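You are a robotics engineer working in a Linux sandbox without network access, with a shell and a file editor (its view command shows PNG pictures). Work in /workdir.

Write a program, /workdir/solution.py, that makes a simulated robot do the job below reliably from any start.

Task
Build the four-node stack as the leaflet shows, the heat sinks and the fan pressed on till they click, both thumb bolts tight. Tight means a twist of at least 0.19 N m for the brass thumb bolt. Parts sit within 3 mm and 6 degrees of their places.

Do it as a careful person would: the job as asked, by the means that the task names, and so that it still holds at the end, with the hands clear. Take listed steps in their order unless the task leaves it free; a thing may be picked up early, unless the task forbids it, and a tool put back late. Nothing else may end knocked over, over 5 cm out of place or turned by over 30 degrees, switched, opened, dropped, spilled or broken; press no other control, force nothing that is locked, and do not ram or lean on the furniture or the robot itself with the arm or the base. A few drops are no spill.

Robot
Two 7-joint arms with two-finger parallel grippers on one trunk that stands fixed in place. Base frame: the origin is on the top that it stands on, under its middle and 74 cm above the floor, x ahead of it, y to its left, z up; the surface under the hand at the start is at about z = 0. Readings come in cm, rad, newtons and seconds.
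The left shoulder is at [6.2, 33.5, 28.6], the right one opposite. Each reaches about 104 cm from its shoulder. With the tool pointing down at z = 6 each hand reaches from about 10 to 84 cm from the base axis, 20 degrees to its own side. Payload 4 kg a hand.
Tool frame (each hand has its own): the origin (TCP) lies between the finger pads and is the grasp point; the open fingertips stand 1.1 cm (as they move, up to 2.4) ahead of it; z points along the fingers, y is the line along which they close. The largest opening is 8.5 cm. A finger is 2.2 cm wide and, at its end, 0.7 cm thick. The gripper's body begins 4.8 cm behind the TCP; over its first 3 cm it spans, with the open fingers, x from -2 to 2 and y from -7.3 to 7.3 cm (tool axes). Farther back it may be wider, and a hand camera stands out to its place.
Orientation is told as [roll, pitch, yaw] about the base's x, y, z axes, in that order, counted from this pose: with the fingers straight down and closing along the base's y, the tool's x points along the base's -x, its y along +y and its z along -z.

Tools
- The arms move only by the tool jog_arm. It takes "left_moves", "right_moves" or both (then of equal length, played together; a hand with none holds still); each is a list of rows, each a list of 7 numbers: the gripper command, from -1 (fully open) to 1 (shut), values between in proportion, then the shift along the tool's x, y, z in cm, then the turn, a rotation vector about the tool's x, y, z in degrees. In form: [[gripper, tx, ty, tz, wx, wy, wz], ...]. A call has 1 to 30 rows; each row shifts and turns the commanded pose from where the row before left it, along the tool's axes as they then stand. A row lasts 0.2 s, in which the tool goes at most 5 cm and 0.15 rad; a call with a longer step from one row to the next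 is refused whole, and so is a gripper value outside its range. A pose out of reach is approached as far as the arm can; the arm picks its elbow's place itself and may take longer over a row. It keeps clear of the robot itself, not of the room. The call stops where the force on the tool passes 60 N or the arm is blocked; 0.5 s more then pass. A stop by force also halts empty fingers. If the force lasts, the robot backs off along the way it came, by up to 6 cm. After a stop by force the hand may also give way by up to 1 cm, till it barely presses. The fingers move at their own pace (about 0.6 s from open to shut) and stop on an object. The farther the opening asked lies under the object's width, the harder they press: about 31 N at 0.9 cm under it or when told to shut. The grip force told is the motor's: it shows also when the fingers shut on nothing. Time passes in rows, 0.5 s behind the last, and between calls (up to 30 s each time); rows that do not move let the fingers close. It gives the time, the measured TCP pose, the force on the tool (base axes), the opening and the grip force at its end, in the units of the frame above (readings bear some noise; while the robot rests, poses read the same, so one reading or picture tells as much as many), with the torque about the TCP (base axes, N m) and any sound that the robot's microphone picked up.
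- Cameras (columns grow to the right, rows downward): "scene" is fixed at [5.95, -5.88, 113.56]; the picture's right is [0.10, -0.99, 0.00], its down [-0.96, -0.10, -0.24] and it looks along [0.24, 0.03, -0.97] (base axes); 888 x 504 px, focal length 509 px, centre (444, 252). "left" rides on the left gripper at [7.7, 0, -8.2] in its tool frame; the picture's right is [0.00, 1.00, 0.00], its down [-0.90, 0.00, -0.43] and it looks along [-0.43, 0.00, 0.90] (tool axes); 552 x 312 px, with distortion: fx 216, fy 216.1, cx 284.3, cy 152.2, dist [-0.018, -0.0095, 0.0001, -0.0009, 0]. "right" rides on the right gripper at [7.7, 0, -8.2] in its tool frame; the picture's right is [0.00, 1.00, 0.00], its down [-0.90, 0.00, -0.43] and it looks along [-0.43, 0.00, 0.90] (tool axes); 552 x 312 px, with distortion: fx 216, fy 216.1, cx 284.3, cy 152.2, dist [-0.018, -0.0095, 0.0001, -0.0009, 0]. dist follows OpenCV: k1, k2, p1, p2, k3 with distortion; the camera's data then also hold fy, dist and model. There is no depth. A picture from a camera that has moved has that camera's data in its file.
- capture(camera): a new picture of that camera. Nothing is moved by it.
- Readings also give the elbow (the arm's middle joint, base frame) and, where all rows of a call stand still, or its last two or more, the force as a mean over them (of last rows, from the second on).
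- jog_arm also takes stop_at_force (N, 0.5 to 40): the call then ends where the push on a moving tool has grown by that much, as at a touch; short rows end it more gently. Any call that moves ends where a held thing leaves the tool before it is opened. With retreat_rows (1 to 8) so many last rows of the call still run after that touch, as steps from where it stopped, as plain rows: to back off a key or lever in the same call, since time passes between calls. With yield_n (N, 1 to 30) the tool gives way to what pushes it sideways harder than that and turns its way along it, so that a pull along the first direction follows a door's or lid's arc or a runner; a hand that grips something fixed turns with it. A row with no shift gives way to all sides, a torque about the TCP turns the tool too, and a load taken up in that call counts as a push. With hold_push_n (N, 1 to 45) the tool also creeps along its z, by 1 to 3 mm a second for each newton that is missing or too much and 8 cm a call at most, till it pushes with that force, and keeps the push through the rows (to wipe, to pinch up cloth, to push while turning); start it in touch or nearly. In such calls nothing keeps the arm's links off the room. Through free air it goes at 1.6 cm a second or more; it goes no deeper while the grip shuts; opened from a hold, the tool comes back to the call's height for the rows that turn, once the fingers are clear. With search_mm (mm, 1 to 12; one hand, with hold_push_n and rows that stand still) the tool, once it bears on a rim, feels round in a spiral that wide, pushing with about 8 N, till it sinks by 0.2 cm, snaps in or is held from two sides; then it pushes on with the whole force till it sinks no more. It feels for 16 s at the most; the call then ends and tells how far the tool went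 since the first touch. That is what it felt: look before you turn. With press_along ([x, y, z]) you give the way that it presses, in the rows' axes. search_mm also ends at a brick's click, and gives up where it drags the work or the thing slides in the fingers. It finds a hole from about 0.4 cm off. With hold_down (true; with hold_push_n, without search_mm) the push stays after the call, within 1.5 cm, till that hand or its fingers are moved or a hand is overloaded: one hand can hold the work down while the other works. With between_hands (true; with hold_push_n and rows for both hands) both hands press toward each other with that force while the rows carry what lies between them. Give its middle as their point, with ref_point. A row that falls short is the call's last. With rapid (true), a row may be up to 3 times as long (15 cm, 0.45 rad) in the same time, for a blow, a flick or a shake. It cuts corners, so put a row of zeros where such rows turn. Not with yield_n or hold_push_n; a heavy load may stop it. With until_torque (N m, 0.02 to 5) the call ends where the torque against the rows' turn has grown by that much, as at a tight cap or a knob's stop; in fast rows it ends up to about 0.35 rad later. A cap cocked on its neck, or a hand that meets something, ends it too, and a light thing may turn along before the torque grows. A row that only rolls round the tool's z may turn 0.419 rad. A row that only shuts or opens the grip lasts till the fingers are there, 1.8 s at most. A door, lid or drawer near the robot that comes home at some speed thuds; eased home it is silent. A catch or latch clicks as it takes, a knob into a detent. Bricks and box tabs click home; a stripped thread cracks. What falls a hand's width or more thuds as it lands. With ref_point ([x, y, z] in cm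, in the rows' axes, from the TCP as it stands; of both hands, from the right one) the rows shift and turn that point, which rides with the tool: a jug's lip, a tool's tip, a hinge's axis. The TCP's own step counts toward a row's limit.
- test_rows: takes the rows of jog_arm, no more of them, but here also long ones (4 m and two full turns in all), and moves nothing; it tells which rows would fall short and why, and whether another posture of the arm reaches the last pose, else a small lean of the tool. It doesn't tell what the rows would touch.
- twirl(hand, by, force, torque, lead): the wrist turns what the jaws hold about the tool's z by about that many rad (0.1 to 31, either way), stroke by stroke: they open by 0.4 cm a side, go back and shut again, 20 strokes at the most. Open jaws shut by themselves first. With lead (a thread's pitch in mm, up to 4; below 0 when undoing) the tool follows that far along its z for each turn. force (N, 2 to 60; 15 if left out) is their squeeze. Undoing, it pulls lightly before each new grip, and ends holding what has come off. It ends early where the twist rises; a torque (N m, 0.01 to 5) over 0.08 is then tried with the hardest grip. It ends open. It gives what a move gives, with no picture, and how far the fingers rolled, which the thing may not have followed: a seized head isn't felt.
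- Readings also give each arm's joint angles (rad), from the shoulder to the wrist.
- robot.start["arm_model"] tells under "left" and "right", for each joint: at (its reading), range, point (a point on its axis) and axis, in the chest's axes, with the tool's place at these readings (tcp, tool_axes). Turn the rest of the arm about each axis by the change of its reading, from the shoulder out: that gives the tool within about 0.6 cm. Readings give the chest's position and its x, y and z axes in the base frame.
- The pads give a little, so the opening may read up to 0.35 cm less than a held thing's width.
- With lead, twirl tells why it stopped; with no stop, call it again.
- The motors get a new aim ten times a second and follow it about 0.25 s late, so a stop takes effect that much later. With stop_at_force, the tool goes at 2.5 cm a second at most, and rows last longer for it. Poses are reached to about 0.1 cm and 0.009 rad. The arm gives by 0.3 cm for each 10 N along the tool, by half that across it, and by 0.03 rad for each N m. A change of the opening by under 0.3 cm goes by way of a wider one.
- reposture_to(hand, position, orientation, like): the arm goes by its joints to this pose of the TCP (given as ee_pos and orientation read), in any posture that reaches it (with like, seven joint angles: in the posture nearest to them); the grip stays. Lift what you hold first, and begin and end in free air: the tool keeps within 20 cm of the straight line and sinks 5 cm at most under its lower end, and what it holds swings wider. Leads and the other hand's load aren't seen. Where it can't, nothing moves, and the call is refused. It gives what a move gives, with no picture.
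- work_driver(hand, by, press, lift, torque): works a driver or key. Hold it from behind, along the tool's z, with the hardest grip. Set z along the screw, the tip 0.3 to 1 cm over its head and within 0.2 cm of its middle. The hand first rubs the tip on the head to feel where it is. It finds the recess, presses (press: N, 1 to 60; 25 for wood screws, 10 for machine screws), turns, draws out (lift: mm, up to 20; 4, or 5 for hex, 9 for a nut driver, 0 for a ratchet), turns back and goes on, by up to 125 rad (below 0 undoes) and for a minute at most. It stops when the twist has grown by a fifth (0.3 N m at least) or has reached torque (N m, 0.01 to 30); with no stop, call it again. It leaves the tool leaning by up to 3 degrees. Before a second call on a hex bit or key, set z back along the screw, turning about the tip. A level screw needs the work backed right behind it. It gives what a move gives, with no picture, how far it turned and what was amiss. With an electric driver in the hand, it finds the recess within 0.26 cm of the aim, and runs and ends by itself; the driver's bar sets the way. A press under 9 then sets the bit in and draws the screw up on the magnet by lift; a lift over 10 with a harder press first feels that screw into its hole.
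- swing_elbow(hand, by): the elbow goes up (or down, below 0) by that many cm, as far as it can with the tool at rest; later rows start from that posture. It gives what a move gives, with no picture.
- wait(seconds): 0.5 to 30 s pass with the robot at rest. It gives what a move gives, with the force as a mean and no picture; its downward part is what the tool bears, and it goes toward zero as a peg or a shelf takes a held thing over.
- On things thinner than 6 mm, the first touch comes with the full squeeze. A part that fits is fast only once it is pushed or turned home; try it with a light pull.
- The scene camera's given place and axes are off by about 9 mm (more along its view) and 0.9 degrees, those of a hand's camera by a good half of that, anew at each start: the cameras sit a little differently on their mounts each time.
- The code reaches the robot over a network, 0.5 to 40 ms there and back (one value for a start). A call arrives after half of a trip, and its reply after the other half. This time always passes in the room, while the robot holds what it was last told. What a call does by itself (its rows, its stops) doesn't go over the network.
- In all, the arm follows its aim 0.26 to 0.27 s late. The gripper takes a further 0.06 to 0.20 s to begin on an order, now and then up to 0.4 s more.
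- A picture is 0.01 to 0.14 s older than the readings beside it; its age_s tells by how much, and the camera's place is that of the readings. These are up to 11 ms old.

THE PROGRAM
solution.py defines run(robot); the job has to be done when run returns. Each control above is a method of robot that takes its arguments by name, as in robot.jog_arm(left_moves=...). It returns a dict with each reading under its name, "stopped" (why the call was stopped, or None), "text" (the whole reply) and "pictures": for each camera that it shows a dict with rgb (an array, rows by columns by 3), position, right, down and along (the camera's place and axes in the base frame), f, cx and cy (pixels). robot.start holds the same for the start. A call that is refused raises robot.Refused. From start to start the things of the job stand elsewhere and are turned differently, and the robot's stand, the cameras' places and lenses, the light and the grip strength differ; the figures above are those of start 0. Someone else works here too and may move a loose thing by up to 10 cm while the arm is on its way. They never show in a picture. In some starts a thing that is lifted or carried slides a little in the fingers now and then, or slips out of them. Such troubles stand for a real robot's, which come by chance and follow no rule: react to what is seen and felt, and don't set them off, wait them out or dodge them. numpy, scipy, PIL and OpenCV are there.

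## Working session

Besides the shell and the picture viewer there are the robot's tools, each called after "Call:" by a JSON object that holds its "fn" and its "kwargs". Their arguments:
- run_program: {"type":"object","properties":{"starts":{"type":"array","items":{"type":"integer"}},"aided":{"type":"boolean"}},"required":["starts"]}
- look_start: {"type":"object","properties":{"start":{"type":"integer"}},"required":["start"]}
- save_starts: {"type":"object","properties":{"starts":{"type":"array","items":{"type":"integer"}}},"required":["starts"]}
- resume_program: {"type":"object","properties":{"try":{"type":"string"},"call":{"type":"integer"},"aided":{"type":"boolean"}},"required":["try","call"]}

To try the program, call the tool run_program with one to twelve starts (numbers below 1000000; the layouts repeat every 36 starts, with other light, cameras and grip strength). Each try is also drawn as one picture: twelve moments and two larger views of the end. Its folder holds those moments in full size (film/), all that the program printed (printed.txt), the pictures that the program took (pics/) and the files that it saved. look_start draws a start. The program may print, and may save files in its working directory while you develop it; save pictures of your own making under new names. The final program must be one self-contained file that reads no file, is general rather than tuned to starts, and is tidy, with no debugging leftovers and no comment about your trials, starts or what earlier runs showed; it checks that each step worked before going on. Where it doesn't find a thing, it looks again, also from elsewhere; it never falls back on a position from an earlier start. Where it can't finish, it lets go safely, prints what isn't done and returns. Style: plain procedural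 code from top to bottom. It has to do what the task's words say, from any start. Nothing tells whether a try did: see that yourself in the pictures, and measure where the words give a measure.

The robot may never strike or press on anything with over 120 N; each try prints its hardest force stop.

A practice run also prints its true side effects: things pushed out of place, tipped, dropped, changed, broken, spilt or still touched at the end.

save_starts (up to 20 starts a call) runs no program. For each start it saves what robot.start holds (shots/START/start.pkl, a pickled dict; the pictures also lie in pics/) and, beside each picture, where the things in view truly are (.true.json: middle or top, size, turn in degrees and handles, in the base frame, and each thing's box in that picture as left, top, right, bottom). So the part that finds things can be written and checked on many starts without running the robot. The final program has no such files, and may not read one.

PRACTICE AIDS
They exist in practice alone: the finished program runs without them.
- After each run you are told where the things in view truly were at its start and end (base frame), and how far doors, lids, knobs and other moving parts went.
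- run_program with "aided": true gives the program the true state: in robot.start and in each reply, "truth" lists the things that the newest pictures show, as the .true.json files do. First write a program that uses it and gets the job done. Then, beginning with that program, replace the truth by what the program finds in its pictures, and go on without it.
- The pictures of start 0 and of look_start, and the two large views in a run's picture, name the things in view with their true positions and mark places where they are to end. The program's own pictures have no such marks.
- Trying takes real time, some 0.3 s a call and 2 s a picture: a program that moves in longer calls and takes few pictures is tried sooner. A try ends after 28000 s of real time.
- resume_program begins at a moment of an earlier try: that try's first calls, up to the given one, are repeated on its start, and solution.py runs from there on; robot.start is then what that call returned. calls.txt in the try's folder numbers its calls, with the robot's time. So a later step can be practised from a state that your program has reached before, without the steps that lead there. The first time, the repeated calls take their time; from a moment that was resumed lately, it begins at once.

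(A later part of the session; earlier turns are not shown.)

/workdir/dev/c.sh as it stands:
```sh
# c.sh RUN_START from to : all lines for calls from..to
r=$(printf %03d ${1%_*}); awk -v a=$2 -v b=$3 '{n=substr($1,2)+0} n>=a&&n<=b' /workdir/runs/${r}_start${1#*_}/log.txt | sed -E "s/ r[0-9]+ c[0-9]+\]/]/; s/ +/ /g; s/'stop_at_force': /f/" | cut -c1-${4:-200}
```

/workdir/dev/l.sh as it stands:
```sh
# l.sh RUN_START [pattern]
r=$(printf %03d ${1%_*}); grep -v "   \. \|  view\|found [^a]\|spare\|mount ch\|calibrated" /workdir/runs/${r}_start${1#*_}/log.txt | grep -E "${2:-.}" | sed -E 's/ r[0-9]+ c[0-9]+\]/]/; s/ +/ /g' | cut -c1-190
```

```bash
cd /workdir && cat src/70_handle.py | grep -v '#DEV$'; sed -n 79,200p src/80_job.py | grep -v '#DEV$'
```

```text
# ---------------------------------------------------------------- picking and placing

SEAT_DEPTHS = {"drive": 0.9, "heat sink": 0.24, "fan": 0.8}
CLICKING = ("heat sink", "fan")


def screens_for(*things):
    return thing_solids([one for one in THINGS if not any(one is thing for thing in things)], "solids")


def let_go(hand):
    """Opens the fingers a little, or a little more where there is room, and draws them up and away."""
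    arm = ARMS[hand]
    arm["load"]["pose"] = tool_pose(hand) @ arm["load"]["in hand"]
    arm["load"]["tumbled"] |= load_lost(hand)
    narrow = max(arm["load"]["width"], reading(hand, "opening")) + RELEASE_GAP
    wide = min(narrow + 0.6, 8.5)
    roomy = clearance(placed(finger_solids(wide, wide), tool_pose(hand)), screens_for())[0] > 0.1
    set_opening(hand, wide if roomy else narrow)
    arm["load"] = None
    move_line(hand, lifted(arm["aim"], USUAL_RISE), 1.0, stop_at_force=15)


def approach(plan):
    """Brings the fingers down beside a thing, after a last look that it is still there; tells if they got there."""
    thing, hand, kind = plan["thing"], plan["hand"], plan["thing"]["kind"]
    set_opening(hand, plan["opening"])
    if not travel(hand, plan["posture"]):
        return False
    above = ARMS[hand]["aim"]
    pose, score = fit(kind, thing["pose"], [take_view(hand)], screens_for(thing), RESTING / 3, rounds=(6, 1))
    if kind == "bolt" and pose[2, 2] > 0.9:
        pose = shift(*(pose - thing["pose"])[:3, 3]) @ thing["pose"]
    if score < 0.08 or not same_pose(kind, pose, thing["pose"], 0.3, 6):
        if not alike(MISSES, plan["tool"], 4, 180).any():
            return False
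        pose = thing["pose"]
    tool, thing["pose"] = pose @ inverse(thing["pose"]) @ plan["tool"], pose
    move_line(hand, tool, 0.5, stop_at_force=6)
    if distance(tool_pose(hand), tool) < 0.35:
        return True
    move_line(hand, above, 1.0)
    return False


def push(plan):
    """Shoves a thing along the bench; tells whether the fingers went all the way."""
    thing, hand = plan["thing"], plan["hand"]
    if not approach(plan):
        return False
    thing["shoved"] = unit(plan["stroke"])
    done = move_line(hand, shift(*plan["stroke"]) @ ARMS[hand]["aim"], 0.4,
                     stop_at_force=25 if thing["kind"] == "base" else 6)
    move_line(hand, shift(*-0.6 * thing["shoved"]) @ ARMS[hand]["aim"], 0.5)
    move_line(hand, lifted(ARMS[hand]["aim"], USUAL_RISE), 1.0, stop_at_force=15)
    return done


def pick_up(plan):
    """Grasps a thing and lifts it; tells whether the hand then holds it."""
    thing, hand, width = plan["thing"], plan["hand"], plan["grasp"]["width"]
    arm, rise = ARMS[hand], rise_of(thing["kind"], thing["pose"])
    if not approach(plan):
        return False
    tool, tip = arm["aim"], shift(0, 0, 2)
    above = lifted(tool, rise, plan["slant"])
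    offset = step_between(tool_pose(hand) @ tip, thing["pose"] @ plan["grasp"]["pose"] @ tip) * [1, 0, 1, 0, 1, 0]
    thing["in hand"] = tip @ nudge(offset) @ inverse(plan["grasp"]["pose"] @ tip)
    thing["width"], arm["load"] = width, thing
    least = width - 0.4 if plan["job"] == "seat" else 0.7
    if least < set_opening(hand, 0) < plan["opening"] - 0.5:
        move_line(hand, above, 0.5, stop_at_force=15)
        if load_lost(hand) or distance(tool_pose(hand), tool) > rise - 1:
            return not load_lost(hand)
        move_line(hand, tool, 0.5, stop_at_force=6)
    set_opening(hand, plan["opening"])
    arm["load"] = None
    move_line(hand, above, 1.0)
    return False


def check_load(hand, view):
    """Measures how the load sits in the fingers, where it may have slid down and turned."""
    load = ARMS[hand]["load"]
    kind, pads = load["kind"], view["tool"] @ shift(0, 0, 1.8)
    tight, wide = np.array([0.06, 0.04, 0.03, 0.005, 0.01, 0.01]), np.array([0.2, 0.04, 0.15, 0.01, 0.08, 0.01])
    if kind in ("heat sink", "drive", "bolt"):
        wide = tight * [1, 1, 4, 1, 1, 1]
    pose, score = fit(kind, load["pose"], [view], thing_solids([]), tight, pads, (6, 1))
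    lower = [fit(kind, shift(0, 0, -drop) @ load["pose"], [view], thing_solids([]), wide, pads, (30, 10, 1))
             for drop in (0.1, 0.35, 0.6, 0.85)]
    slid, slid_score = max(lower, key=lambda entry: entry[1])
    load["pose"] = slid if slid_score > 1.25 * score else pose
    load["in hand"] = inverse(view["tool"]) @ load["pose"]


def check_plate(view):
    """The pose of the stack's top plate in a picture; None if its place is in plain sight and it is not there."""
    plate, screens = top_plate(), screens_for(top_plate())
    pose, score = fit(plate["kind"], plate["pose"], [view], screens, RESTING / 3, rounds=(10, 1))
    if score < 0.1:
        return None if exposure(plate["kind"], plate["pose"], view, screens) > 0.3 else plate["pose"]
    if plate is STACK[0] or not same_pose(plate["kind"], pose, plate["pose"], 0.25, 2):
        shift_thing(plate, pose)
    return pose


def measured_seat(kind, plate_pose, view):
    """Where the next part goes. Plates are set halfway toward the stack's axis, to keep the bolt holes in line."""
    support, offset = seat_of(kind)
    pose = plate_pose @ inverse(top_plate()["pose"]) @ support["pose"]
    if kind in (*DECKS, "roof"):
        pose = support["pose"] @ nudge(step_between(support["pose"], pose) / 2)
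    if kind == "heat sink":
        pose = fit("board", pose, [view], screens_for(support), RESTING / 4, rounds=(6, 1))[0]
    return pose @ offset


def set_down(hand, tool, start, force):
    """Lowers the load from `start` cm above a tool pose until it bears; tells how much too high it stays."""
    if move_line(hand, lifted(tool, start), 1.0, stop_at_force=6):
        move_line(hand, lifted(tool, -0.5), 0.15, stop_at_force=force)
    return tool_pose(hand)[2, 3] - tool[2, 3]


def spiral(tool, number, stretch):
    """One of the level shifts of a tool that cover a growing oval, long in the way that a load can slide."""
    x, y = 0.06 * np.sqrt(number) * np.array([stretch * np.cos(2.4 * number), np.sin(2.4 * number)])
    return shift(*x * np.cross(tool[:3, 1], [0, 0, 1]) + y * tool[:3, 1] * [1, 1, 0]) @ tool


def insert(hand, goal):
    """Feels the load into its seat, trying all around the measured place; tells whether it went in."""
    load = ARMS[hand]["load"]
    tool, depth = goal @ inverse(load["in hand"]), SEAT_DEPTHS.get(load["kind"], 0.6)
    heights, STATE["clicked"] = [depth], False
    for number in range(11):
        heights.append(set_down(hand, spiral(tool, number, 1.3), max(heights) + 0.4, 4))
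        sunk = heights[-1] < max(0.3 * depth, max(heights[1:]) - 0.85 * depth)
        if load["kind"] in CLICKING:
            if sunk and not STATE["clicked"]:
                move_line(hand, lifted(ARMS[hand]["aim"], -1), 0.1, stop_at_force=14)
            sunk = STATE["clicked"]
        if load_lost(hand) or heights[-1] > depth + 1:
            break
        if sunk:
            return not move_line(hand, lifted(ARMS[hand]["aim"], -0.6), 0.1, stop_at_force=4)
        move_line(hand, lifted(ARMS[hand]["aim"], max(heights) + 0.3 - heights[-1]), 1.0)
    return False


def insert_bolt(hand, goal):
    """Feeds a bolt down its hole, feeling around wherever its tip meets a rim; tells whether it went to the bottom."""
    tool, height, number = goal @ inverse(ARMS[hand]["load"]["in hand"]), rise_of("bolt", goal) - 1.6, 0
    while number < 30 and not load_lost(hand):
        reached = set_down(hand, spiral(tool, number, 2.0), height + 0.4, 2.5)
        if reached < 0.3:
            return not load_lost(hand)
        if reached < height - 2.2:
            tool, height, number = spiral(tool, number, 2.0), reached, 0
        number += 1
        move_line(hand, lifted(ARMS[hand]["aim"], max(height - reached, 0) + 0.3), 1.0)
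    return False


def sits_well(hand, thing, goal):
    """Whether the part that the hand has just let go of is seen in its seat, if need be from more sides."""
    views = [take_view(hand)]
    for more, spread in ((0, RESTING / 3), (2, LOOSE / 3)):
        views += look_around(middle(thing["kind"], goal), more)
        pose, score = fit(thing["kind"], goal, views, screens_for(thing), spread, rounds=(10, 1))
        if score > (0.1 if more else 0.17) and same_pose(thing["kind"], pose, goal, 0.25, 4):
            return True
    return False


def seat_load(plan):
    """Carries the load to the stack, sets it in its seat and lets go; tells whether it sits there."""
    thing, hand, kind = plan["thing"], plan["hand"], plan["thing"]["kind"]
    for _ in range(2):
        if load_lost(hand) or not travel(hand, plan["arrival"]):
            return False
        view = take_view(hand)
        plate_pose = None if load_lost(hand) else check_plate(view)
        if plate_pose is None:
            return False
        check_load(hand, view)
        goal = measured_seat(kind, plate_pose, view)
        if insert_bolt(hand, goal) if kind == "bolt" else insert(hand, goal):
            let_go(hand)
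            return kind in CLICKING or sits_well(hand, thing, goal)
        move_line(hand, lifted(ARMS[hand]["aim"], view["tool"][2, 3] - tool_pose(hand)[2, 3]), 0.5, stop_at_force=15)
    return False


def set_aside(hand, goals=()):
    """Puts the load down at one of the goals or else on any free spot; failing that, on what is right below it."""
    load = ARMS[hand]["load"]
    for places in [goals] + [free_places(load, ways) for ways in attitudes(load["kind"])]:
        if load_lost(hand) or not len(places):
            continue
        tools, rise = places @ inverse(load["in hand"]), rise_of(load["kind"], places[0])
        costs, joints = grasp_costs(hand, tools, (load["width"], load["width"] + RELEASE_GAP), rise, standing())
        best = np.argmin(costs + 0.3 * abs(joints - reading(hand, "joint angles")).max(axis=1))
        if np.isfinite(costs[best]) and travel(hand, joints[best]):
            if rise > USUAL_RISE:
                insert_bolt(hand, places[best])
            else:
                set_down(hand, tools[best], 1.5, 3)
            break
    else:
        if not load_lost(hand):
            move_line(hand, shift(0, 0, 2.5 - tool_pose(hand)[2, 3]) @ ARMS[hand]["aim"], 0.5, stop_at_force=3)
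    let_go(hand)


def carry_out(plan):
    """Pushes, moves or seats a thing as planned, and leaves the hand empty; tells whether that worked."""
    hand = plan["hand"]
    if plan["job"] == "push":
        return push(plan)
    worked = pick_up(plan) and (plan["job"] == "detour" or seat_load(plan))
    if ARMS[hand]["load"]:
        seat_missed = not worked and not load_lost(hand)
        set_aside(hand, [plan["goal"]] * (plan["job"] == "detour"))
        if seat_missed:
            find_stack()
    return worked


def attempt(plan):
    """Carries out a plan and, unless the thing is then seated, finds out where it has got to."""
    thing, kind, place = plan["thing"], plan["thing"]["kind"], plan["thing"]["pose"]
    thing["sure"] = carry_out(plan)
    if not thing["sure"]:
        MISSES.append(plan["tool"])
        thing["misses"] = thing.get("misses", 0) + 1
    if thing["sure"] and plan["job"] == "seat":
        thing.update(seated=True, pose=seat_pose(kind))
    elif not find_again(thing):
        search_bench(kind)
    if kind == "board" and place[2, 3] > 0.3 and distance(place, thing["pose"]) > 5:
        look_under(place)


def install(kind):
    """Puts the next part of a kind on the stack; tells whether it is there."""
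    surveys, STATE["clicked"] = 0, False
    for number in range(1, 25):
        plan = cheapest(next_plans(kind))
        if (plan["cost"] >= NO_WAY and surveys < 3) or number % 10 == 0:
            surveys += 1
            search_bench(kind)
        elif "thing" not in plan:
            break
        elif plan["thing"]["sure"]:
            attempt(plan)
        else:
            find_again(plan["thing"])
        for thing in of_kind(kind):
            if same_pose(kind, thing["pose"], seat_pose(kind), 0.25, 4) and (STATE["clicked"] or kind not in CLICKING):
                thing.update(seated=True, pose=seat_pose(kind))
                STACK.append(thing)
                return True
    return False
            return True
    return False


# ---------------------------------------------------------------- the job

def build(undone):
    """Works through the list of steps and strikes out each one that is done."""
    first_survey()
    for _ in range(2):
        if not of_kind("base"):
            search_bench("base")
    if not of_kind("base"):
        return
    STACK.extend(of_kind("base"))
    STACK[0]["seated"] = True
    for thing in standing(*STACK):
        if thing["kind"] in ORDER and not thing["sure"]:
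            find_again(thing)
    make_room()
    for kind in ORDER:
        if not install(kind):
            return
        undone.remove(f"fit the {kind}")
    for bolt in [thing for thing in STACK if thing["kind"] == "bolt"]:
        if tighten(bolt):
            undone.remove("tighten a bolt")


def run(robot):
    for collection in (STATE, ARMS, THINGS, STACK, MISSES):
        collection.clear()
    STATE.update(robot=robot, reply=robot.start, clicked=False)
    for hand in HANDS:
        learn_arm(hand)
    build_plate_models()
    build_part_models()
    build_fixture_models()
    build_grasps()
    undone = [f"fit the {kind}" for kind in ORDER] + ["tighten a bolt"] * 2
    try:
        build(undone)
    except (robot.Refused, ArithmeticError, LookupError, ValueError) as error:
        print("Could not go on:", repr(error))
    for hand in sorted(HANDS, key=parked):
        if ARMS[hand]["load"]:
            set_aside(hand)
        park(hand)
    print("Not done: " + ", ".join(undone) if undone else "The stack is built and both bolts are tight.")
```

```bash
cd /workdir && for d in runs/*; do grep -l "ROOM" $d/printed.txt 2>/dev/null; done | head -0; ls runs | tail -5; grep -H "ROOM" runs/0{29,30,31}*/printed.txt runs/0{29,30,31}*/*/printed.txt 2>/dev/null | cut -c1-200 | awk '{print}' | grep -v "30 None\|30.0 None" | head -40
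```

```text
031_start309
031_start311
031_start313
031_start319
031_start322
```

```bash
cd /workdir && cat src/30_arm.py src/40_camera.py src/45_calibrate.py | grep -v '#DEV$'
```

```text
# ---------------------------------------------------------------- the arms

def call(name, **arguments):
    """Runs a control of the robot, keeps its readings and notes when a part is heard to click home."""
    STATE["reply"] = getattr(STATE["robot"], name)(**arguments)
    STATE["clicked"] |= "snap" in STATE["reply"]["text"].partition("heard")[2]
    return STATE["reply"]


def reading(hand, name):
    return np.array(STATE["reply"][f"{hand}_{name}"], float)


def stopped_by(cause):
    return cause in (STATE["reply"].get("stopped") or "")


def tool_pose(hand):
    rotation = Rotation.from_euler("xyz", reading(hand, "orientation")).as_matrix()
    return pose_of(reading(hand, "ee_pos"), rotation @ TOOL_DOWN)


def other(hand):
    return HANDS[hand == "left"]


def learn_arm(hand):
    """Turns the given arm model back to its zero posture, in which the arm points straight up."""
    start = STATE["robot"].start
    model = start["arm_model"][hand]
    points, axes = np.array(model["point"] + [model["tcp"]]), unit(np.array(model["axis"]))
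    tool = np.array(model["tool_axes"]).T
    for i in range(6, -1, -1):
        back = Rotation.from_rotvec(-axes[i] * model["at"][i]).as_matrix()
        points[i + 1:] = points[i] + (points[i + 1:] - points[i]) @ back.T
        axes[i + 1:] = axes[i + 1:] @ back.T
        tool = back @ tool
    ARMS[hand] = {"points": points + start["chest position"], "signs": np.sign(axes.sum(axis=1)),
                  "tool": np.round(tool), "limits": np.array(model["range"])[:, 1], "aim": tool_pose(hand),
                  "grip": -1.0, "load": None, "mount": np.eye(4), "offsets": []}


def link_poses(hand, joints):
    """Poses of the seven links and of the tool, for each row of joint angles."""
    arm = ARMS[hand]
    angles = np.reshape(joints, (-1, 7)) * arm["signs"]
    poses = np.tile(np.eye(4), (len(angles), 8, 1, 1))
    rotation, position = np.eye(3), arm["points"][0]
    for i in range(7):
        rotation = rotation @ turns(1 if i % 2 else 2, angles[:, i])
        poses[:, i, :3, :3], poses[:, i, :3, 3] = rotation, position
        position = position + rotation @ (arm["points"][i + 1] - arm["points"][i])
    poses[:, 7, :3, :3], poses[:, 7, :3, 3] = rotation @ arm["tool"], position
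    return poses


def solve_joints(hand, poses, swing):
    """Joint angles for each tool pose with the third joint at `swing`, and whether they are usable."""
    arm = ARMS[hand]
    points, poses = arm["points"], np.reshape(poses, (-1, 4, 4))
    upper, fore = points[3, 2] - points[1, 2], points[5, 2] - points[3, 2]
    out, back = points[2, 1] - points[0, 1], points[5, 1] - points[2, 1]
    wrist = poses[:, :3, 3] - poses[:, :3, 2] * (points[7, 2] - points[5, 2]) - [*points[0, :2], points[1, 2]]
    third = np.full(len(poses), float(swing))
    a, b = 2 * upper * fore, 2 * out * fore * np.sin(swing)
    rest = (wrist ** 2).sum(axis=1) - upper ** 2 - fore ** 2 - out ** 2 - back ** 2 - 2 * out * back * np.cos(swing)
    fourth = np.arctan2(b, a) + np.arccos(np.clip(rest / np.hypot(a, b), -1, 1))
    local = np.c_[fore * np.sin(fourth), back + 0 * fourth, fore * np.cos(fourth)] @ turns(2, swing).T + [0, out, upper]
    ahead = np.sqrt(np.maximum(wrist[:, 0] ** 2 + wrist[:, 1] ** 2 - local[:, 1] ** 2, 0))
    first = np.arctan2(wrist[:, 1], wrist[:, 0]) - np.arctan2(local[:, 1], ahead)
    second = np.arctan2(ahead, wrist[:, 2]) - np.arctan2(local[:, 0], local[:, 2])
    forearm = turns(2, first) @ turns(1, second) @ turns(2, third) @ turns(1, fourth)
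    bend = forearm.transpose(0, 2, 1) @ poses[:, :3, :3] @ arm["tool"].T
    side = np.where(abs(np.arctan2(bend[:, 1, 2], bend[:, 0, 2])) < 2.3, 1, -1)
    joints = np.c_[first, second, third, fourth, np.arctan2(side * bend[:, 1, 2], side * bend[:, 0, 2]),
                   side * np.arccos(np.clip(bend[:, 2, 2], -1, 1)),
                   np.arctan2(side * bend[:, 2, 1], -side * bend[:, 2, 0])] * arm["signs"]
    usable = (abs(joints) < arm["limits"] - [0.3, 0.2, 0.2, 0.05, 0.2, 0.06, 0.15]).all(axis=1)
    return joints, usable & (fourth > 0.35) & (ahead > 8) & (abs(joints[:, 5]) > 0.2)


def finger_reach(opening):
    """How far the fingertips stand ahead of the TCP at this opening."""
    return np.sqrt(5.75 ** 2 - (opening / 2 - 0.55) ** 2) - 3.32


def finger_solids(narrow, wide):
    """The room that the two fingers take between two openings, in the tool frame."""
    tip = max(finger_reach(narrow), finger_reach(wide))
    boxes = [[-1.1, narrow / 2, tip - 1.4, 1.1, wide / 2 + 0.8, tip],
             [-1.1, narrow / 2, tip - 3.7, 1.1, wide / 2 + 1.05, tip - 1.4]]
    return np.vstack([solids_of(boxes), solids_of(boxes, turn(2, 180))])


def bar(start, end, half):
    """A link of a finger between two pivots (y, z), `half` cm thick to either side."""
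    dy, dz = np.subtract(end, start)
    pose = shift(0, *start) @ turn(0, np.degrees(np.arctan2(dz, dy)))
    return solids_of([[0.3 - half, -0.3, -0.4, half - 0.3, np.hypot(dy, dz) + 0.3, 0.4]], pose, 0.35)


def gripper_solids(opening):
    """The palm and the links that carry the fingers, in the tool frame."""
    tip, side, crank = finger_reach(opening), opening / 2, 0.7 - 0.095 * opening
    knuckle = (3.06 + 3.17 * np.cos(crank), 3.17 * np.sin(crank) - 8.35)
    heel, root = (side + 2.57, tip - 5.1), (side + 0.75, tip - 4.45)
    links = np.vstack([bar((3.06, -8.35), knuckle, 1.45), bar(knuckle, heel, 1.45), bar(heel, root, 1.45),
                       bar((1.32, -7.75), root, 2)])
    return np.vstack([links, placed(links, turn(2, 180))[0], solids_of([[-2.1, -4.3, -10.5, 2.1, 4.3, -6.3]])])


def hand_solids(opening):
    """The gripper without its fingers, with cameras and wrist, in the tool frame."""
    boxes = [[-5.8, -2, -12, -3, 2, -8.3], [6.4, -2.1, -11.5, 10, 2.1, -8.0], [3, -1, -12.6, 7, 1, -10.2],
             [3, -4.6, -17, 7.7, 4.6, -13.6]]
    return np.vstack([gripper_solids(opening), solids_of(boxes), solids_of([[0, 0, -31, 0, 0, -11.5]], radius=3.9)])


def link_solids(poses):
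    """Upper arm, elbow, forearm and wrist as capsules, for each set of link poses."""
    capsules = ((2, [0, 0, -3, 0, 0, 21], 5.5), (3, [0, -3, 0, 0, 3, 0], 4.8),
                (4, [0, 0, -21, 0, 0, 6], 4.8), (5, [0, -2.5, 0, 0, 2.5, 0], 3.9))
    return np.hstack([placed(solids_of([box], radius=radius), poses[:, link]) for link, box, radius in capsules])


def robot_solids(hand, with_other=True):
    """What this arm has to avoid of the robot: the columns, the mast and the other arm."""
    solids = [solids_of([[-10, -4.5, 0, 5, 4.5, 13]]), solids_of([[-9, 0, 0, -1, 0, 100]], radius=2.5)]
    for arm in ARMS.values():
        x, y, top = *arm["points"][0, :2], arm["points"][1, 2]
        solids += [solids_of([[x, y, 0, x, y, top]], radius=4.8), solids_of([[x, y, top - 4, x, y, top]], radius=7)]
    if with_other:
        poses = link_poses(other(hand), reading(other(hand), "joint angles"))
        tool = np.vstack([hand_solids(8.5), finger_solids(0, 8.5)])
        solids += [link_solids(poses)[0], placed(tool, poses[:, 7])[0]]
    solids = np.vstack(solids)
    solids[:, 15] += 1.0
    return solids


def wall_solids():
    """The two walls, and the room that other jobs may take farther along the bench."""
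    side, back = STATE["side wall"], STATE["back wall"]
    return solids_of([[-60, side - 30, -9, 120, side, 150], [back, -150, -9, back + 30, 150, 150],
                      [44, side + 100, -9, 120, 150, 30], [16, side + 100, -9, 120, 150, 12]])


def bench_solids(top=0.0):
    return solids_of([[-9, -150, -9, 120, 150, top]])


def travel_clearance(hand, joints, with_other=True):
    """The free space around the arm, its hand and its load, for each row of joint angles."""
    load, opening = ARMS[hand]["load"], float(reading(hand, "opening"))
    tool = [hand_solids(opening), finger_solids(opening, opening)]
    if load:
        tool.append(placed(MODELS[load["kind"]]["hull"], load["in hand"])[0])
    poses = link_poses(hand, joints)
    links = link_solids(poses)
    links[..., 15] += 0.5
    room = np.vstack([wall_solids(), bench_solids(), thing_solids(standing()), robot_solids(hand, with_other)])
    return clearance(np.hstack([links, placed(np.vstack(tool), poses[:, 7])]), room)


def postures(hand, *lines):
    """For lists of tool poses, postures that reach all of a line with the links clear, and which exist."""
    room = np.vstack([wall_solids(), robot_solids(hand, False),
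                      thing_solids([thing for thing in THINGS if "leaflet" in thing["kind"]])])
    lines = np.reshape(lines, (len(lines), -1, 4, 4))
    best, found = np.zeros(lines.shape[:2] + (7,)), np.zeros(lines.shape[1], bool)
    for swing in (0, 0.3, -0.3, 0.6, -0.6):
        wanted = np.flatnonzero(~found)
        joints, usable = map(np.array, zip(*[solve_joints(hand, poses[wanted], swing) for poses in lines]))
        good = usable.all(axis=0) & (abs(joints - joints[0]).max(axis=(0, 2)) < 0.9)
        for row in joints:
            good[good] = clearance(link_solids(link_poses(hand, row[good])), room) > 1.2
        best[:, wanted[good]] = joints[:, good]
        found[wanted[good]] = True
    return best, found


def sweep(hand, start, end):
    """Postures along a move by the joints, about 2 cm apart at the hand."""
    ends = link_poses(hand, [start, end])[:, 7]
    count = 3 + int(distance(*ends) / 2 + abs(end - start).max() * 7)
    return np.linspace(start, end, count)


def find_route(hand, start, goal, spare, margin):
    """The shortest chain of joint moves, through raised and `spare` random postures, that keeps a margin; or None."""
    ends = link_poses(hand, [start, goal])[:, 7]
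    nodes = [start, goal]
    for joints, pose in zip((start, goal), ends):
        raised = [shift(0, 0, rise) @ pose for rise in (3, 7, 12, 18, 26)]
        raised += [pose @ shift(0, 0, -back) for back in (6, 14)]
        for size in RANDOM.random(spare):
            away = RANDOM.uniform([-18, -18, 0], [12, 18, 28])
            turned = pose @ nudge(np.r_[0, 0, 0, RANDOM.normal(0, [0.3 * size, 0.3 * size, 0.7])])
            raised += [shift(*away * part) @ turned for part in (1, 0.15 * size, [0.15 * size, 0.15 * size, 1])]
        found, usable = solve_joints(hand, raised, joints[2] * ARMS[hand]["signs"][2])
        nodes += list(found[usable])
    nodes += [np.r_[node[:6], roll] for node in nodes[:16] for roll in (start[6], goal[6])]
    nodes = np.array(nodes)
    free = travel_clearance(hand, nodes)
    keep = np.r_[True, True, free[2:] > min(1.5, free[:2].min())]
    nodes, free = nodes[keep], np.minimum(free[keep] - 0.25, margin)
    change = abs(nodes[:, None] - nodes)
    cost = change.max(axis=2) + 0.3 * change[..., :6].sum(axis=2) + 0.3
    checked = set()
    for _ in range(60 + 25 * spare):
        before = dijkstra(cost, indices=0, return_predecessors=True)[1]
        if before[1] < 0:
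            break
        route = [1]
        while route[0]:
            route.insert(0, before[route[0]])
        for a, b in zip(route, route[1:]):
            if (a, b) not in checked:
                checked.add((a, b))
                path = sweep(hand, nodes[a], nodes[b])
                steps = np.arange(len(path))
                needed = np.minimum(np.minimum(free[a] + 0.1 * steps, free[b] + 0.1 * steps[::-1]), margin)
                if (travel_clearance(hand, path) < needed).any():
                    cost[a, b] = cost[b, a] = np.inf
                    break
        else:
            return nodes[route]
    return None


def jog(hand, rows, **options):
    rows = [[ARMS[hand]["grip"], *map(float, row)] for row in rows]
    return call("jog_arm", **{f"{hand}_moves": rows}, **options)


def move_line(hand, goal, pace=2.0, **options):
    """Moves the tool straight to a pose, `pace` cm a row; tells whether it went all the way."""
    arm = ARMS[hand]
    start, step = arm["aim"], step_between(arm["aim"], goal)
    count = int(np.clip(np.ceil(max(np.linalg.norm(step[:3]), 25 * np.linalg.norm(step[3:])) / pace), 1, 30))
    rows = [np.r_[Rotation.from_rotvec(-step[3:] * i / count).apply(step[:3]), np.degrees(step[3:])] / count
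            for i in range(count)]
    reply = jog(hand, rows, **options)
    short = bool(reply["stopped"]) or "out of reach" in reply["text"]
    done = step_between(start, tool_pose(hand))[:3] @ step[:3] / max(step[:3] @ step[:3], 1e-9)
    arm["aim"] = start @ nudge(step * np.clip(done, 0, 1)) if short else goal
    if "now the measured one" in reply["text"]:
        arm["aim"] = tool_pose(hand)
    return not short


def set_opening(hand, opening):
    ARMS[hand]["grip"] = float(np.clip(1 - opening / 4.25, -1, 1))
    jog(hand, np.zeros((1, 6)))
    return float(reading(hand, "opening"))


def load_lost(hand):
    """Whether fingers that should hold a thing are closer together than any part is wide."""
    return bool(ARMS[hand]["load"]) and reading(hand, "opening") < 0.7


def reposture(hand, start, end):
    """One move by the joints, in halves where the tool would stray from a straight line; tells whether it arrived."""
    path = link_poses(hand, sweep(hand, start, end))[:, 7]
    points = path[:, :3, 3]
    bulge = np.linalg.norm(points - np.linspace(points[0], points[-1], len(points)), axis=1).max()
    if bulge < 10 and points[:, 2].min() > points[[0, -1], 2].min() - 3:
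        orientation = Rotation.from_matrix(path[-1, :3, :3] @ TOOL_DOWN).as_euler("xyz")
        try:
            reply = call("reposture_to", hand=hand, position=points[-1].tolist(), orientation=orientation.tolist(),
                         like=end.tolist())
            arrived = not (reply["stopped"] or load_lost(hand)) and distance(tool_pose(hand), path[-1]) < 1
            ARMS[hand]["aim"] = path[-1] if arrived else tool_pose(hand)
            return arrived
        except STATE["robot"].Refused:
            if abs(end - start).max() < 0.15:
                return move_line(hand, path[-1])
    return reposture(hand, start, (start + end) / 2) and reposture(hand, (start + end) / 2, end)


def follow_route(hand, goal):
    """Moves the arm to a posture around everything known; tells whether it got there."""
    for spare, margin in ((0, 1.8), (12, 1.8), (12, 0.9), (40, 0.3)):
        start = reading(hand, "joint angles")
        if abs(goal - start).max() < 0.01:
            return True
        route = find_route(hand, start, goal, spare, margin)
        if route is None:
            continue
        for last, onward in zip(route, route[1:]):
            if not reposture(hand, last, onward):
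                break
        else:
            return True
        if load_lost(hand):
            break
        if stopped_by("force") or stopped_by("blocked"):
            reposture(hand, reading(hand, "joint angles"), last)
            break
    return False


def parked(hand):
    return tool_pose(hand)[2, 3] > 55


def park(hand):
    """Folds an arm up above its own column, turned away from the work as far as the wall allows."""
    if parked(hand):
        return
    outward = 1 if hand == "left" else -1
    roll = reading(hand, "joint angles")[6]
    options = np.array([[outward * bearing * ARMS[hand]["signs"][0], -0.25, 0, 1.05, 0, 1.9, last]
                        for last in (roll, 0) for bearing in (0.3, 0, -0.2)])
    follow_route(hand, options[np.argmax(travel_clearance(hand, options))])


def travel(hand, goal):
    park(other(hand))
    return follow_route(hand, goal)


# ---------------------------------------------------------------- pictures

def make_view(hand, picture):
    """A hand camera's picture with its geometry and the pixels that the robot does not cover."""
    given = pose_of(picture["position"], Rotation.from_matrix(
        np.array([picture["right"], picture["down"], picture["along"]]).T).as_matrix())
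    offsets = ARMS[hand]["offsets"]
    offsets.append(step_between(given, tool_pose(hand)))
    return {"hand": hand, "rgb": np.array(picture["rgb"], np.uint8), "given": given,
            "tool": given @ nudge(np.mean(offsets, axis=0)), "opening": float(reading(hand, "opening")),
            "focal": np.array([picture["f"], picture.get("fy", picture["f"])]),
            "centre": np.array([picture["cx"], picture["cy"]]) - 0.5,
            "lens": np.array(picture.get("dist", np.zeros(5)), float), "robot": robot_solids(hand)}


def camera_pose(view):
    return view["given"] @ ARMS[view["hand"]]["mount"]


def to_pixels(view, local):
    """Pixels of points given in the camera's frame; far outside the picture for those it can't see."""
    depth = np.maximum(local[..., 2], 1e-3)
    x, y = local[..., 0] / depth, local[..., 1] / depth
    k1, k2, p1, p2, k3 = view["lens"]
    square = np.minimum(x * x + y * y, 2.6)
    scale = 1 + square * (k1 + square * (k2 + square * k3)) + 2 * np.clip(p1 * y + p2 * x, -0.01, 0.01)
    return np.stack([x * scale + p2 * square, y * scale + p1 * square], axis=-1) * view["focal"] + view["centre"]


def project(view, points):
    return to_pixels(view, apply(inverse(camera_pose(view)), points))


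def to_rays(view, pixels):
    """Directions of pixels in the camera's frame."""
    flat = ((np.reshape(pixels, (-1, 2)) - view["centre"]) / view["focal"]).reshape(-1, 1, 2)
    return unit(np.c_[cv2.undistortPoints(flat, np.eye(3), view["lens"])[:, 0], np.ones(len(flat))])


def sample(image, pixels, method=cv2.INTER_LINEAR):
    """The image's values at a table of pixels; zero outside of it."""
    return cv2.remap(image, np.clip(pixels, -9, 9999).astype(np.float32), None, method)


def open_pixels(view):
    """1 where the picture shows the bench and not the gripper, an arm or a leaflet."""
    if "open" not in view:
        height, width = view["rgb"].shape[:2]
        grid = np.dstack(np.meshgrid(np.arange(1, width, 3), np.arange(1, height, 3)))
        camera = camera_pose(view)
        gripper = np.vstack([finger_solids(view["opening"], view["opening"]), gripper_solids(view["opening"])])
        robot = view["robot"].copy()
        robot[:, 15] = np.maximum(robot[:, 15] - 1.8, 0)
        solids = np.vstack([placed(gripper, view["tool"])[0], robot])
        rays = to_rays(view, grid) @ camera[:3, :3].T
        covered = np.isfinite(ray_depths(camera[:3, 3], rays, solids)).any(axis=1)
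        for thing in THINGS:
            if "leaflet" in thing["kind"]:
                depth = ray_depths(camera[:3, 3], rays, thing_solids([thing])).min(axis=1)
                covered |= np.isfinite(depth) & (camera[2, 3] + np.minimum(depth, 999) * rays[:, 2] > 2.5)
        mask = cv2.resize((~covered).reshape(grid.shape[:2]).astype(np.uint8), (width, height),
                          interpolation=cv2.INTER_NEAREST)
        view["open"] = cv2.erode(mask, np.ones((5, 5)), borderType=cv2.BORDER_CONSTANT, borderValue=0)
    return view["open"]


def take_view(hand):
    """Lets the arm settle and takes a picture."""
    call("wait", seconds=0.5)
    view, load = make_view(hand, STATE["robot"].capture(camera=hand)["pictures"][hand]), ARMS[hand]["load"]
    if load:
        load["pose"] = view["tool"] @ load["in hand"]
    return view


def look_at(hand, point, ranges, unlike=(), slant=0.35, facing=(0, 0, 1)):
    """Takes a picture of a point from one of the ranges, `slant` rad off a direction and unlike the views named."""
    camera = inverse(nudge(np.mean(ARMS[hand]["offsets"], axis=0)))
    poses, cost = [], []
    for rank, reach in enumerate(ranges):
        spot = apply(camera, unit(np.array([0, -0.2, 1])) * reach)
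        for yaw in range(0, 360, 20):
            for pitch, roll in ((0, 0), (18, 0), (-15, 0), (0, 18), (0, -18), (35, 0), (-30, 0), (15, 32), (15, -32),
                                (50, 0), (-50, 0)):
                rotation = (turn(2, yaw) @ turn(1, pitch) @ turn(0, roll))[:3, :3] @ TOOL_DOWN
                poses.append(pose_of(point - rotation @ spot, rotation))
                cost.append(0.5 * rank + 0.01 * np.hypot(pitch, roll))
    poses = np.array(poses)
    joints, found = postures(hand, poses)
    joints, cameras, cost = joints[0, found], poses[found] @ camera, np.array(cost)[found]
    sights = unit(cameras[:, :3, 3] - point)
    cost += 3 * abs(np.arccos(np.clip(sights @ facing, -1, 1)) - slant)
    cost += 0.6 * abs(joints - reading(hand, "joint angles")).max(axis=1)
    for view in unlike:
        earlier = camera_pose(view)
        cost += 8 * np.maximum(0.55 - np.linalg.norm(sights - unit(earlier[:3, 3] - point), axis=1), 0)
        cost += 1.2 * np.maximum(cameras[:, :3, 0] @ earlier[:3, 0], 0)
    screens = np.vstack([thing_solids(standing()), robot_solids(hand, False)])
    screens = screens[screens[:, 2] + extents(screens)[:, 2] > point[2] + 3]
    for corner in ([2, 0, 1], [-2, 0, 1], [0, 2, 1], [0, -2, 1]):
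        cost += hidden(np.tile(point + corner, (len(cost), 1)), cameras[:, :3, 3], screens)
    order = np.argsort(cost)
    for first in range(0, len(order), 40):
        batch = joints[order[first:first + 40]]
        for goal in batch[travel_clearance(hand, batch, False) > 1.8][:2]:
            if travel(hand, goal):
                view, load = take_view(hand), ARMS[hand]["load"]
                view["robot"] = np.vstack([view["robot"], thing_solids([load] if load else [])])
                return view
            if load_lost(hand):
                return None
    return None


def wall_foot(views, axis, lines, along):
    """Of lines across the bench, listed from the wall inward, the one where the wall's warm colour ends."""
    points = np.zeros((len(lines), len(along), 3))
    points[..., axis], points[..., 1 - axis] = lines[:, None], along
    falls, weights = np.zeros(len(lines) - 8), np.zeros(len(lines) - 8)
    for view in views:
        pixels = project(view, points)
        colour = sample(view["rgb"].astype(np.float32), pixels)
        warmth = (colour[..., 0] - colour[..., 2]) / (colour.sum(axis=2) + 20)
        seen = sample(open_pixels(view), pixels, cv2.INTER_NEAREST) > 0
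        seen = seen[:-8] & seen[8:]
        falls += (np.clip(warmth[:-8] - warmth[8:], -0.12, 0.12) * seen).sum(axis=1)
        weights += seen.sum(axis=1)
    fall = np.convolve(falls / (weights + 0.2 * len(along)), np.hanning(11) / 5, "same")
    first = np.argmax(fall > 0.6 * fall.max())
    return lines[4 + first + np.argmax(fall[first:first + 10])]


def find_walls(views):
    """The bench stands in a corner: finds the wall to its right and the one behind it."""
    side = wall_foot(views, 1, np.arange(-115, ARMS["right"]["points"][0, 1] - 5, 0.25), np.arange(10, 65, 0.5))
    STATE["side wall"] = side - 0.4   # the bench's colour ends a little short of the wall
    STATE["back wall"] = wall_foot(views, 0, np.arange(95, 60, -0.25), side + np.arange(1, 18, 0.25))


def survey(spots):
    """Pictures of the given spots of the bench, each from two sides, by the arm that stands better to it."""
    views = []
    for hand in HANDS[::-1]:
        mine = [np.array([x, y, 0.0]) for x, y, hands in spots if hand in hands]
        first = [look_at(hand, spot, (31, 37, 44)) for spot in mine]
        second = [look_at(hand, spot, (31, 37, 44), [view] if view else [])
                  for spot, view in zip(mine[::-1], first[::-1])]
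        views += [view for view in first + second if view]
    return views


def bench_spots(scatter=0.0):
    """Spots that cover the work place, each moved at random by up to `scatter`, with the hand that looks at it."""
    spots = ((60, 12, "right"), (40, 14, "right"), (17, 16, "right"), (36, 38, "right"),
             (22, 48, "left"), (18, 68, "left"), (40, 66, "left"), (57, 74, "left"))
    return [(*[x, STATE["side wall"] + y] + RANDOM.uniform(-scatter, scatter, 2), hand) for x, y, hand in spots]


# ---------------------------------------------------------------- calibrating the hand cameras

def crossings(first, second, rays, mount):
    """For pairs of camera poses and rays: by what angle the rays miss each other, and where they cross."""
    first, second = first @ mount, second @ mount
    a = np.einsum("...ij,...j->...i", first[..., :3, :3], rays[:, 0])
    b = np.einsum("...ij,...j->...i", second[..., :3, :3], rays[:, 1])
    base, normal = second[..., :3, 3] - first[..., :3, 3], np.cross(a, b)
    square = (normal ** 2).sum(axis=1) + 1e-12
    range_a, range_b = [(np.cross(base, ray) * normal).sum(axis=1) / square for ray in (b, a)]
    miss = (unit(normal) * base).sum(axis=1) / np.hypot(range_a, range_b)
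    return miss, first[..., :3, 3] + a * range_a[:, None]


def calibrate_by_features(hand, views):
    """Finds how the camera sits on the hand from spots that show in two pictures."""
    views = [view for view in views if view["hand"] == hand]
    sift, features = cv2.SIFT_create(contrastThreshold=0.02, enable_precise_upscale=True), []
    for view in views:
        spots, looks = sift.detectAndCompute(cv2.cvtColor(view["rgb"], cv2.COLOR_RGB2GRAY), open_pixels(view))
        small = [i for i, spot in enumerate(spots) if spot.size < 9]
        if len(small) > 9:
            features.append((view["given"], to_rays(view, [spots[i].pt for i in small]), np.sqrt(looks[small])))
    pairs = []
    for i, (first, first_rays, first_looks) in enumerate(features):
        for second, second_rays, second_looks in features[:i]:
            matches = cv2.BFMatcher().knnMatch(first_looks, second_looks, k=2)
            rays = np.array([(first_rays[best.queryIdx], second_rays[best.trainIdx])
                             for best, runner_up in matches if best.distance < 0.8 * runner_up.distance])
            if len(rays) and distance(first, second) > 4:
                miss, points = crossings(first, second, rays, np.eye(4))
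                on_bench = (np.linalg.norm(points - first[:3, 3], axis=1) < 70) & (abs(points[:, 2] - 8) < 12)
                pairs += [(first, second, pair) for pair in rays[(abs(miss) < 0.06) & on_bench]]
    if len(pairs) < 20:
        return
    first, second, rays = map(np.array, zip(*pairs))
    step, restraint = np.zeros(6), np.array([0.002, 0.002, 0.0005])
    for scale in (0.02, 0.005, 0.0015):
        step = least_squares(lambda x: np.r_[crossings(first, second, rays, nudge(x))[0], restraint * x[:3]], step,
                             loss="cauchy", f_scale=scale, x_scale=[1, 1, 1, 0.03, 0.03, 0.03]).x
    ARMS[hand]["mount"] = nudge(step)
```

```bash
cd /workdir && ls runs/031_start322; grep -c "" runs/031_start322/printed.txt; for d in runs/0{29,30,31}_*; do f=$(ls $d/*.txt | tr '\n' ' '); r=$(cat $f | grep "ROOM" | cut -c1-120 | tr '\n' '|'); echo "$d $r"; done
```

```text
calls.txt
film
film.png
log.txt
pics
printed.txt
solution.py
v000.pkl
v001.pkl
v002.pkl
v003.pkl
v004.pkl
v005.pkl
v006.pkl
v007.pkl
v008.pkl
v009.pkl
v010.pkl
v011.pkl
v012.pkl
v013.pkl
v014.pkl
v015.pkl
v016.pkl
v017.pkl
v018.pkl
v019.pkl
v020.pkl
v021.pkl
v022.pkl
v023.pkl
v024.pkl
v025.pkl
v026.pkl
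v027.pkl
v028.pkl
v029.pkl
v030.pkl
v031.pkl
v032.pkl
v033.pkl
v034.pkl
v035.pkl
v036.pkl
v037.pkl
v038.pkl
v039.pkl
v040.pkl
v041.pkl
v042.pkl
v043.pkl
v044.pkl
v045.pkl
v046.pkl
v047.pkl
v048.pkl
v049.pkl
v050.pkl
v051.pkl
v052.pkl
v053.pkl
v054.pkl
v055.pkl
v056.pkl
v057.pkl
v058.pkl
v059.pkl
v060.pkl
v061.pkl
v062.pkl
v063.pkl
v064.pkl
v065.pkl
v066.pkl
v067.pkl
v068.pkl
v069.pkl
v070.pkl
v071.pkl
v072.pkl
v073.pkl
v074.pkl
v075.pkl
v076.pkl
v077.pkl
v078.pkl
v079.pkl
v080.pkl
v081.pkl
v082.pkl
v083.pkl
v084.pkl
v085.pkl
v086.pkl
v087.pkl
v088.pkl
v089.pkl
v090.pkl
v091.pkl
v092.pkl
v093.pkl
v094.pkl
1
runs/029_start216 [143 350s r560 c150] ROOM 4.0 30 None|
runs/029_start220 [77 157s r371 c76] ROOM 4.0 30 None|
runs/029_start225 [63 113s r306 c56] ROOM 8.20285754037667 30 None|
runs/029_start227 [69 134s r313 c51] ROOM 4.0 30 None|
runs/029_start229 [96 209s r426 c97] ROOM 4.0 30 None|
runs/029_start230 [65 124s r326 c57] ROOM 4.7220181306116435 30 None|
runs/029_start232 [65 125s r308 c52] ROOM 4.0 30 None|
runs/029_start233 [65 117s r300 c51] ROOM 8.347114461761876 30 None|
runs/029_start234 [54 68s r246 c39] ROOM 4.044535527991388 30 None|
runs/029_start236 [55 75s r222 c39] ROOM 4.0 30 None|
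runs/029_start238 [54 69s r212 c40] ROOM 4.0 30 None|
runs/029_start240 [136 354s r595 c169] ROOM 4.0 30 None|
runs/030_start254 [66 127s r363 c54] ROOM 5.272936663656758 30 None|
runs/030_start257 [54 71s r304 c42] ROOM 4.0 30 None|
runs/030_start259 [75 147s r476 c89] ROOM 4.0 30 None|
runs/030_start262 [53 72s r421 c73] ROOM 32.0 10.070954994421292 [0.   2.33 0.  ]|[71 136s r450 c74] ROOM 5.348644299848739 30 None|
runs/030_start278 [55 74s r312 c46] ROOM 4.0 30 None|
runs/030_start279 [95 213s r524 c98] ROOM 4.0 30 None|
runs/030_start280 [55 72s r312 c43] ROOM 4.030478334127851 30 None|
runs/030_start281 [56 76s r309 c43] ROOM 4.0 30 None|
runs/030_start282 [57 78s r301 c43] ROOM 4.0 30 None|
runs/030_start284 [55 73s r312 c42] ROOM 4.0 30 None|
runs/030_start285 [64 124s r345 c47] ROOM 4.375504724576554 30 None|
runs/030_start287 [65 123s r367 c52] ROOM 4.0 30 None|
runs/031_start289 [55 78s r261 c43] ROOM 4.0 30 None|
runs/031_start291 [69 134s r313 c53] ROOM 4.0 30 None|
runs/031_start294 [76 162s r353 c68] ROOM 4.0 30 None|
runs/031_start296 [64 120s r343 c63] ROOM 4.0 30 None|
runs/031_start300 [120 295s r525 c131] ROOM 4.641485027869187 30 None|
runs/031_start303 [65 125s r331 c60] ROOM 4.401907686014082 30 None|
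runs/031_start307 [55 75s r258 c42] ROOM 5.520586539541917 30 None|
runs/031_start309 [54 67s r255 c42] ROOM 6.809350995840377 30 None|
runs/031_start311 [110 253s r469 c103] ROOM 4.0 30 None|
runs/031_start313 [54 74s r239 c42] ROOM 4.0 30 None|
runs/031_start319 [55 74s r232 c44] ROOM 4.0 30 None|
runs/031_start322 [56 72s r317 c63] ROOM 32.0 16.225613091476884 [5.45 0.96 0.  ]|[74 138s r392 c81] ROOM 32.0 12.150780648596015 [1.42 3.91 0.  ]|[91 188s r439 c82] ROOM 7.202793998995572 30 None|
```

```bash
cd /workdir && sh dev/l.sh 31_322 | awk 'NR<=400' | grep -n -A14 "ROOM" | cut -c1-230 | head -70; sh dev/c.sh 31_322 57 92 220; grep -l ROOM runs/*/log.txt | while read f; do n=$(echo $f | sed 's/.*start\([0-9]*\).*/\1/'); if [ $((n % 36)) = 34 ] || [ $((n % 36)) = 10 ]; then echo $f $(grep ROOM $f | cut -c1-100| tr '\n' '|'); fi; done
```

```text
1:[56 72s] ROOM 32.0 16.225613091476884 [5.45 0.96 0. ]
2-[61 110s] last look base 0.43 [ 0.31 -0.56 -0. 0. 0. 0.06]
3-[68 124s] TRUE differs base [24.2, -22.0, 1.0] 75.0 0 by [3.11 0.04 0. ]
4-[74 138s] NOTE moved base 0.44 [21.09 -22.04 -0.00] yaw 70.4 tilt 0.0 [24.23 -21.93 -0.00] yaw 75.0 tilt 0.0
5:[74 138s] ROOM 32.0 12.150780648596015 [1.42 3.91 0. ]
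6-[78 163s] last look base 0.35 [-0.6 0.09 0. 0. 0. -0.04]
7-[85 176s] TRUE differs base [25.0, -19.6, 1.0] 73.0 0 by [0.8 2.39 0. ]
8-[91 188s] NOTE moved base 0.43 [24.20 -21.99 -0.00] yaw 75.0 tilt 0.0 [24.99 -19.60 0.00] yaw 72.7 tilt 0.0
9:[91 188s] ROOM 7.202793998995572 30 None
10-[91 188s] PLAN blue deck seat left 0.6 [40.15 11.82 -0.00] yaw -94.0 tilt 0.0 tool [0.00 3.90 2.87] yaw -180.0 tilt 180.0 2.6 
11-[95 199s] last look blue deck 0.41 [ 0.46 -0.26 0. -0. -0. 0.08]
12-[101 215s] TRUE load blue deck off(tool mm) [-0.94 0. -0.02] tilt 0 0
13-[101 215s] support base 0.21 0.55 [ 0.41 -0.19 0. -0. 0. 0. ]
14-[101 215s] in hand 0.41 [-0.56 -0.03 -0.34 0.22 -0.19 -0.12] 0.41 [-0.49 0.03 -0.61 0.11 -0.2 -0.13] 
15-[103 220s] down [-0.42 -0.04 0.23]
16-[108 226s] after blue deck 0.34 [ 0.64 -0.18 0. -0. -0. 0.02]
17-[108 226s] PLAN board seat left 0.5 [38.21 -20.62 0.79] yaw 29.5 tilt 11.1 tool [3.00 0.05 2.40] yaw 0.0 tilt 180.0 6.0 
18-[112 235s] last look board 0.24 [-0.74 -0.05 0.06 -0. 0.01 -0.05]
19-[119 248s] TRUE load board off(tool mm) [-0.3 0.02 -0.32] tilt 1 0
20-[119 248s] support blue deck 0.34 0.45 [-0.51 0.41 0. 0. 0. 0.02]
21-[119 248s] in hand 0.19 [-0.08 0.06 -0.19 0.04 -0.7 -0.45] 0.2 [ 0.44 0.07 -0.77 0.23 -0.58 -0.51] 
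22-[121 252s] down [-0.18 0.71 0.76]
23-[126 258s] after board 0.26 [-0.03 -0.16 0. -0. 0. -0.2 ]
[57 72s] . jog_a l [ 22.09 -17.09 21.9 ] [ 0.1 -0.1 60.1] F [0. 0.6 0.5] o 0.01 
[58 104s] . repos l [ 14.39 -16.95 20.79] [-15.5 14. 10.9] F [-0.4 0.1 0.6] o 0.01 dq=0.07 
[59 108s] . repos l [ 11.96 -21.29 7.68] [-15.6 14.2 10.5] F [-0.2 0.4 -0.9] o 0.01 dq=0.06 
[61 110s] view 18 left
[61 110s] last look base 0.43 [ 0.31 -0.56 -0. 0. 0. 0.06]
[62 110s] . jog_a l [ 12.33 -22.55 2.96] [-15.7 14.2 10.6] F [ 0.7 0. -0.1] o 0.01 {f6}
[63 113s] . jog_a l [ 16.6 -21.7 2.93] [-15.6 15. 9.6] F [-12.8 0.5 4.9] o 0.01 {f25}
[64 116s] . jog_a l [ 16.56 -21.7 2.92] [-15.7 14.5 10.1] F [-6.6 1.4 2.4] o 0.01 
[65 117s] . jog_a l [ 16.85 -20.52 7.79] [-15.9 14. 10.5] F [-0.9 0. -0.2] o 0.01 {f15}
[66 120s] . repos l [ 19.93 -20.16 15.11] [ 0.1 -15.1 -60. ] F [0. 0. 0.] o 0.01 dq=0.01 
[68 124s] TRUE differs base [24.2, -22.0, 1.0] 75.0 0 by [3.11 0.04 0. ]
[68 124s] view 19 left
[69 124s] . repos l [ 28.87 -15.53 11.38] [ 0. 34.8 40. ] F [0.7 0.4 0.2] o 0.01 dq=0.07 
[71 128s] view 20 left
[72 128s] . repos l [ 22.73 -23.41 15.13] [ 0.3 -15.1 139.9] F [0. 0.7 0.2] o 0.01 dq=0.01 
[74 138s] view 21 left
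[74 138s] NOTE moved base 0.44 [21.09 -22.04 -0.00] yaw 70.4 tilt 0.0 [24.23 -21.93 -0.00] yaw 75.0 tilt 0.0
[74 138s] ROOM 32.0 12.150780648596015 [1.42 3.91 0. ]
[75 138s] . jog_a l [ 22.72 -23.41 15.12] [ 0.3 -15.2 139.9] F [-0.3 0.5 -0.7] o 0.01 
[76 156s] . repos l [ 21.51 -30.39 7.63] [ -4.1 -5.3 -110. ] F [-0.3 -0.1 0.2] o 0.01 dq=0.03 
[78 163s] view 22 left
[78 163s] last look base 0.35 [-0.6 0.09 0. 0. 0. -0.04]
[79 163s] . jog_a l [ 21.16 -30.17 2.65] [ -4.1 -5.3 -110. ] F [ 0.1 0.4 -0.3] o 0.01 {f6}
[80 166s] . jog_a l [ 22.15 -27.06 3.15] [ -4. -6.4 -110.2] F [ -5. -10.2 1. ] o 0.01 {f25}
[81 169s] . jog_a l [ 22.23 -27.13 3.06] [ -4. -5.7 -110.1] F [-2.4 -2.7 2.2] o 0.01 
[82 170s] . jog_a l [ 22.96 -27.13 7.76] [ -4. -5.3 -110. ] F [0. 0.7 0. ] o 0.01 {f15}
[83 172s] . repos l [ 25.24 -20.09 15.14] [ 0. -14.9 -120.1] F [ 0.5 0.1 -0.4] o 0.01 dq=0.01 
[85 176s] TRUE differs base [25.0, -19.6, 1.0] 73.0 0 by [0.8 2.39 0. ]
[85 176s] view 23 left
[86 176s] . repos l [ 25.8 -23.38 15.11] [ -0.2 -14.9 140.1] F [ 0.5 1. -0.5] o 0.01 dq=0.02 
[88 182s] view 24 left
[89 182s] . repos l [ 22.56 -17.27 14.43] [-18.2 0.1 40. ] F [ 0.2 0.5 -0.2] o 0.01 dq=0.05 
[91 188s] view 25 left
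[91 188s] NOTE moved base 0.43 [24.20 -21.99 -0.00] yaw 75.0 tilt 0.0 [24.99 -19.60 0.00] yaw 72.7 tilt 0.0
[91 188s] ROOM 7.202793998995572 30 None
[91 188s] PLAN blue deck seat left 0.6 [40.15 11.82 -0.00] yaw -94.0 tilt 0.0 tool [0.00 3.90 2.87] yaw -180.0 tilt 180.0 2.6 
[92 188s] . jog_a l [ 22.57 -17.27 14.41] [-18.2 0.1 40. ] F [-0.3 0.6 0.2] o 2.6 
runs/021_start46/log.txt [53 69s r123 c38] ROOM 32.0 10.123803074641668 [0. 2.83 0. ]|[71 131s r157 c39] ROOM 5.973580407356124 30 None|
runs/022_start70/log.txt [74 140s r191 c61] ROOM 32.0 16.170508962418378 [5.94 1.05 0. ]|[94 191s r234 c76] ROOM 32.0 13.243732724345591 [ 3.04 -0.54 0. ]|[113 246s r284 c90] ROOM 32.0 11.048666752243491 [1.43 3.94 0. ]|
runs/024_start82/log.txt [53 70s r364 c77] ROOM 32.0 10.042735943773994 [4.33 0. 0. ]|[70 128s r390 c78] ROOM 5.039425975905124 30 None|
runs/025_start106/log.txt [54 70s r366 c69] ROOM 32.0 16.31035645133546 [6.11 1.08 0. ]|[73 139s r503 c90] ROOM 32.0 12.243248310678743 [2.1 3.64 0. ]|[91 199s r566 c92] ROOM 7.171239428308504 30 None|
runs/030_start262/log.txt [53 72s r421 c73] ROOM 32.0 10.070954994421292 [0. 2.33 0. ]|[71 136s r450 c74] ROOM 5.348644299848739 30 None|
runs/031_start322/log.txt [56 72s r317 c63] ROOM 32.0 16.225613091476884 [5.45 0.96 0. ]|[74 138s r392 c81] ROOM 32.0 12.150780648596015 [1.42 3.91 0. ]|[91 188s r439 c82] ROOM 7.202793998995572 30 None|
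```

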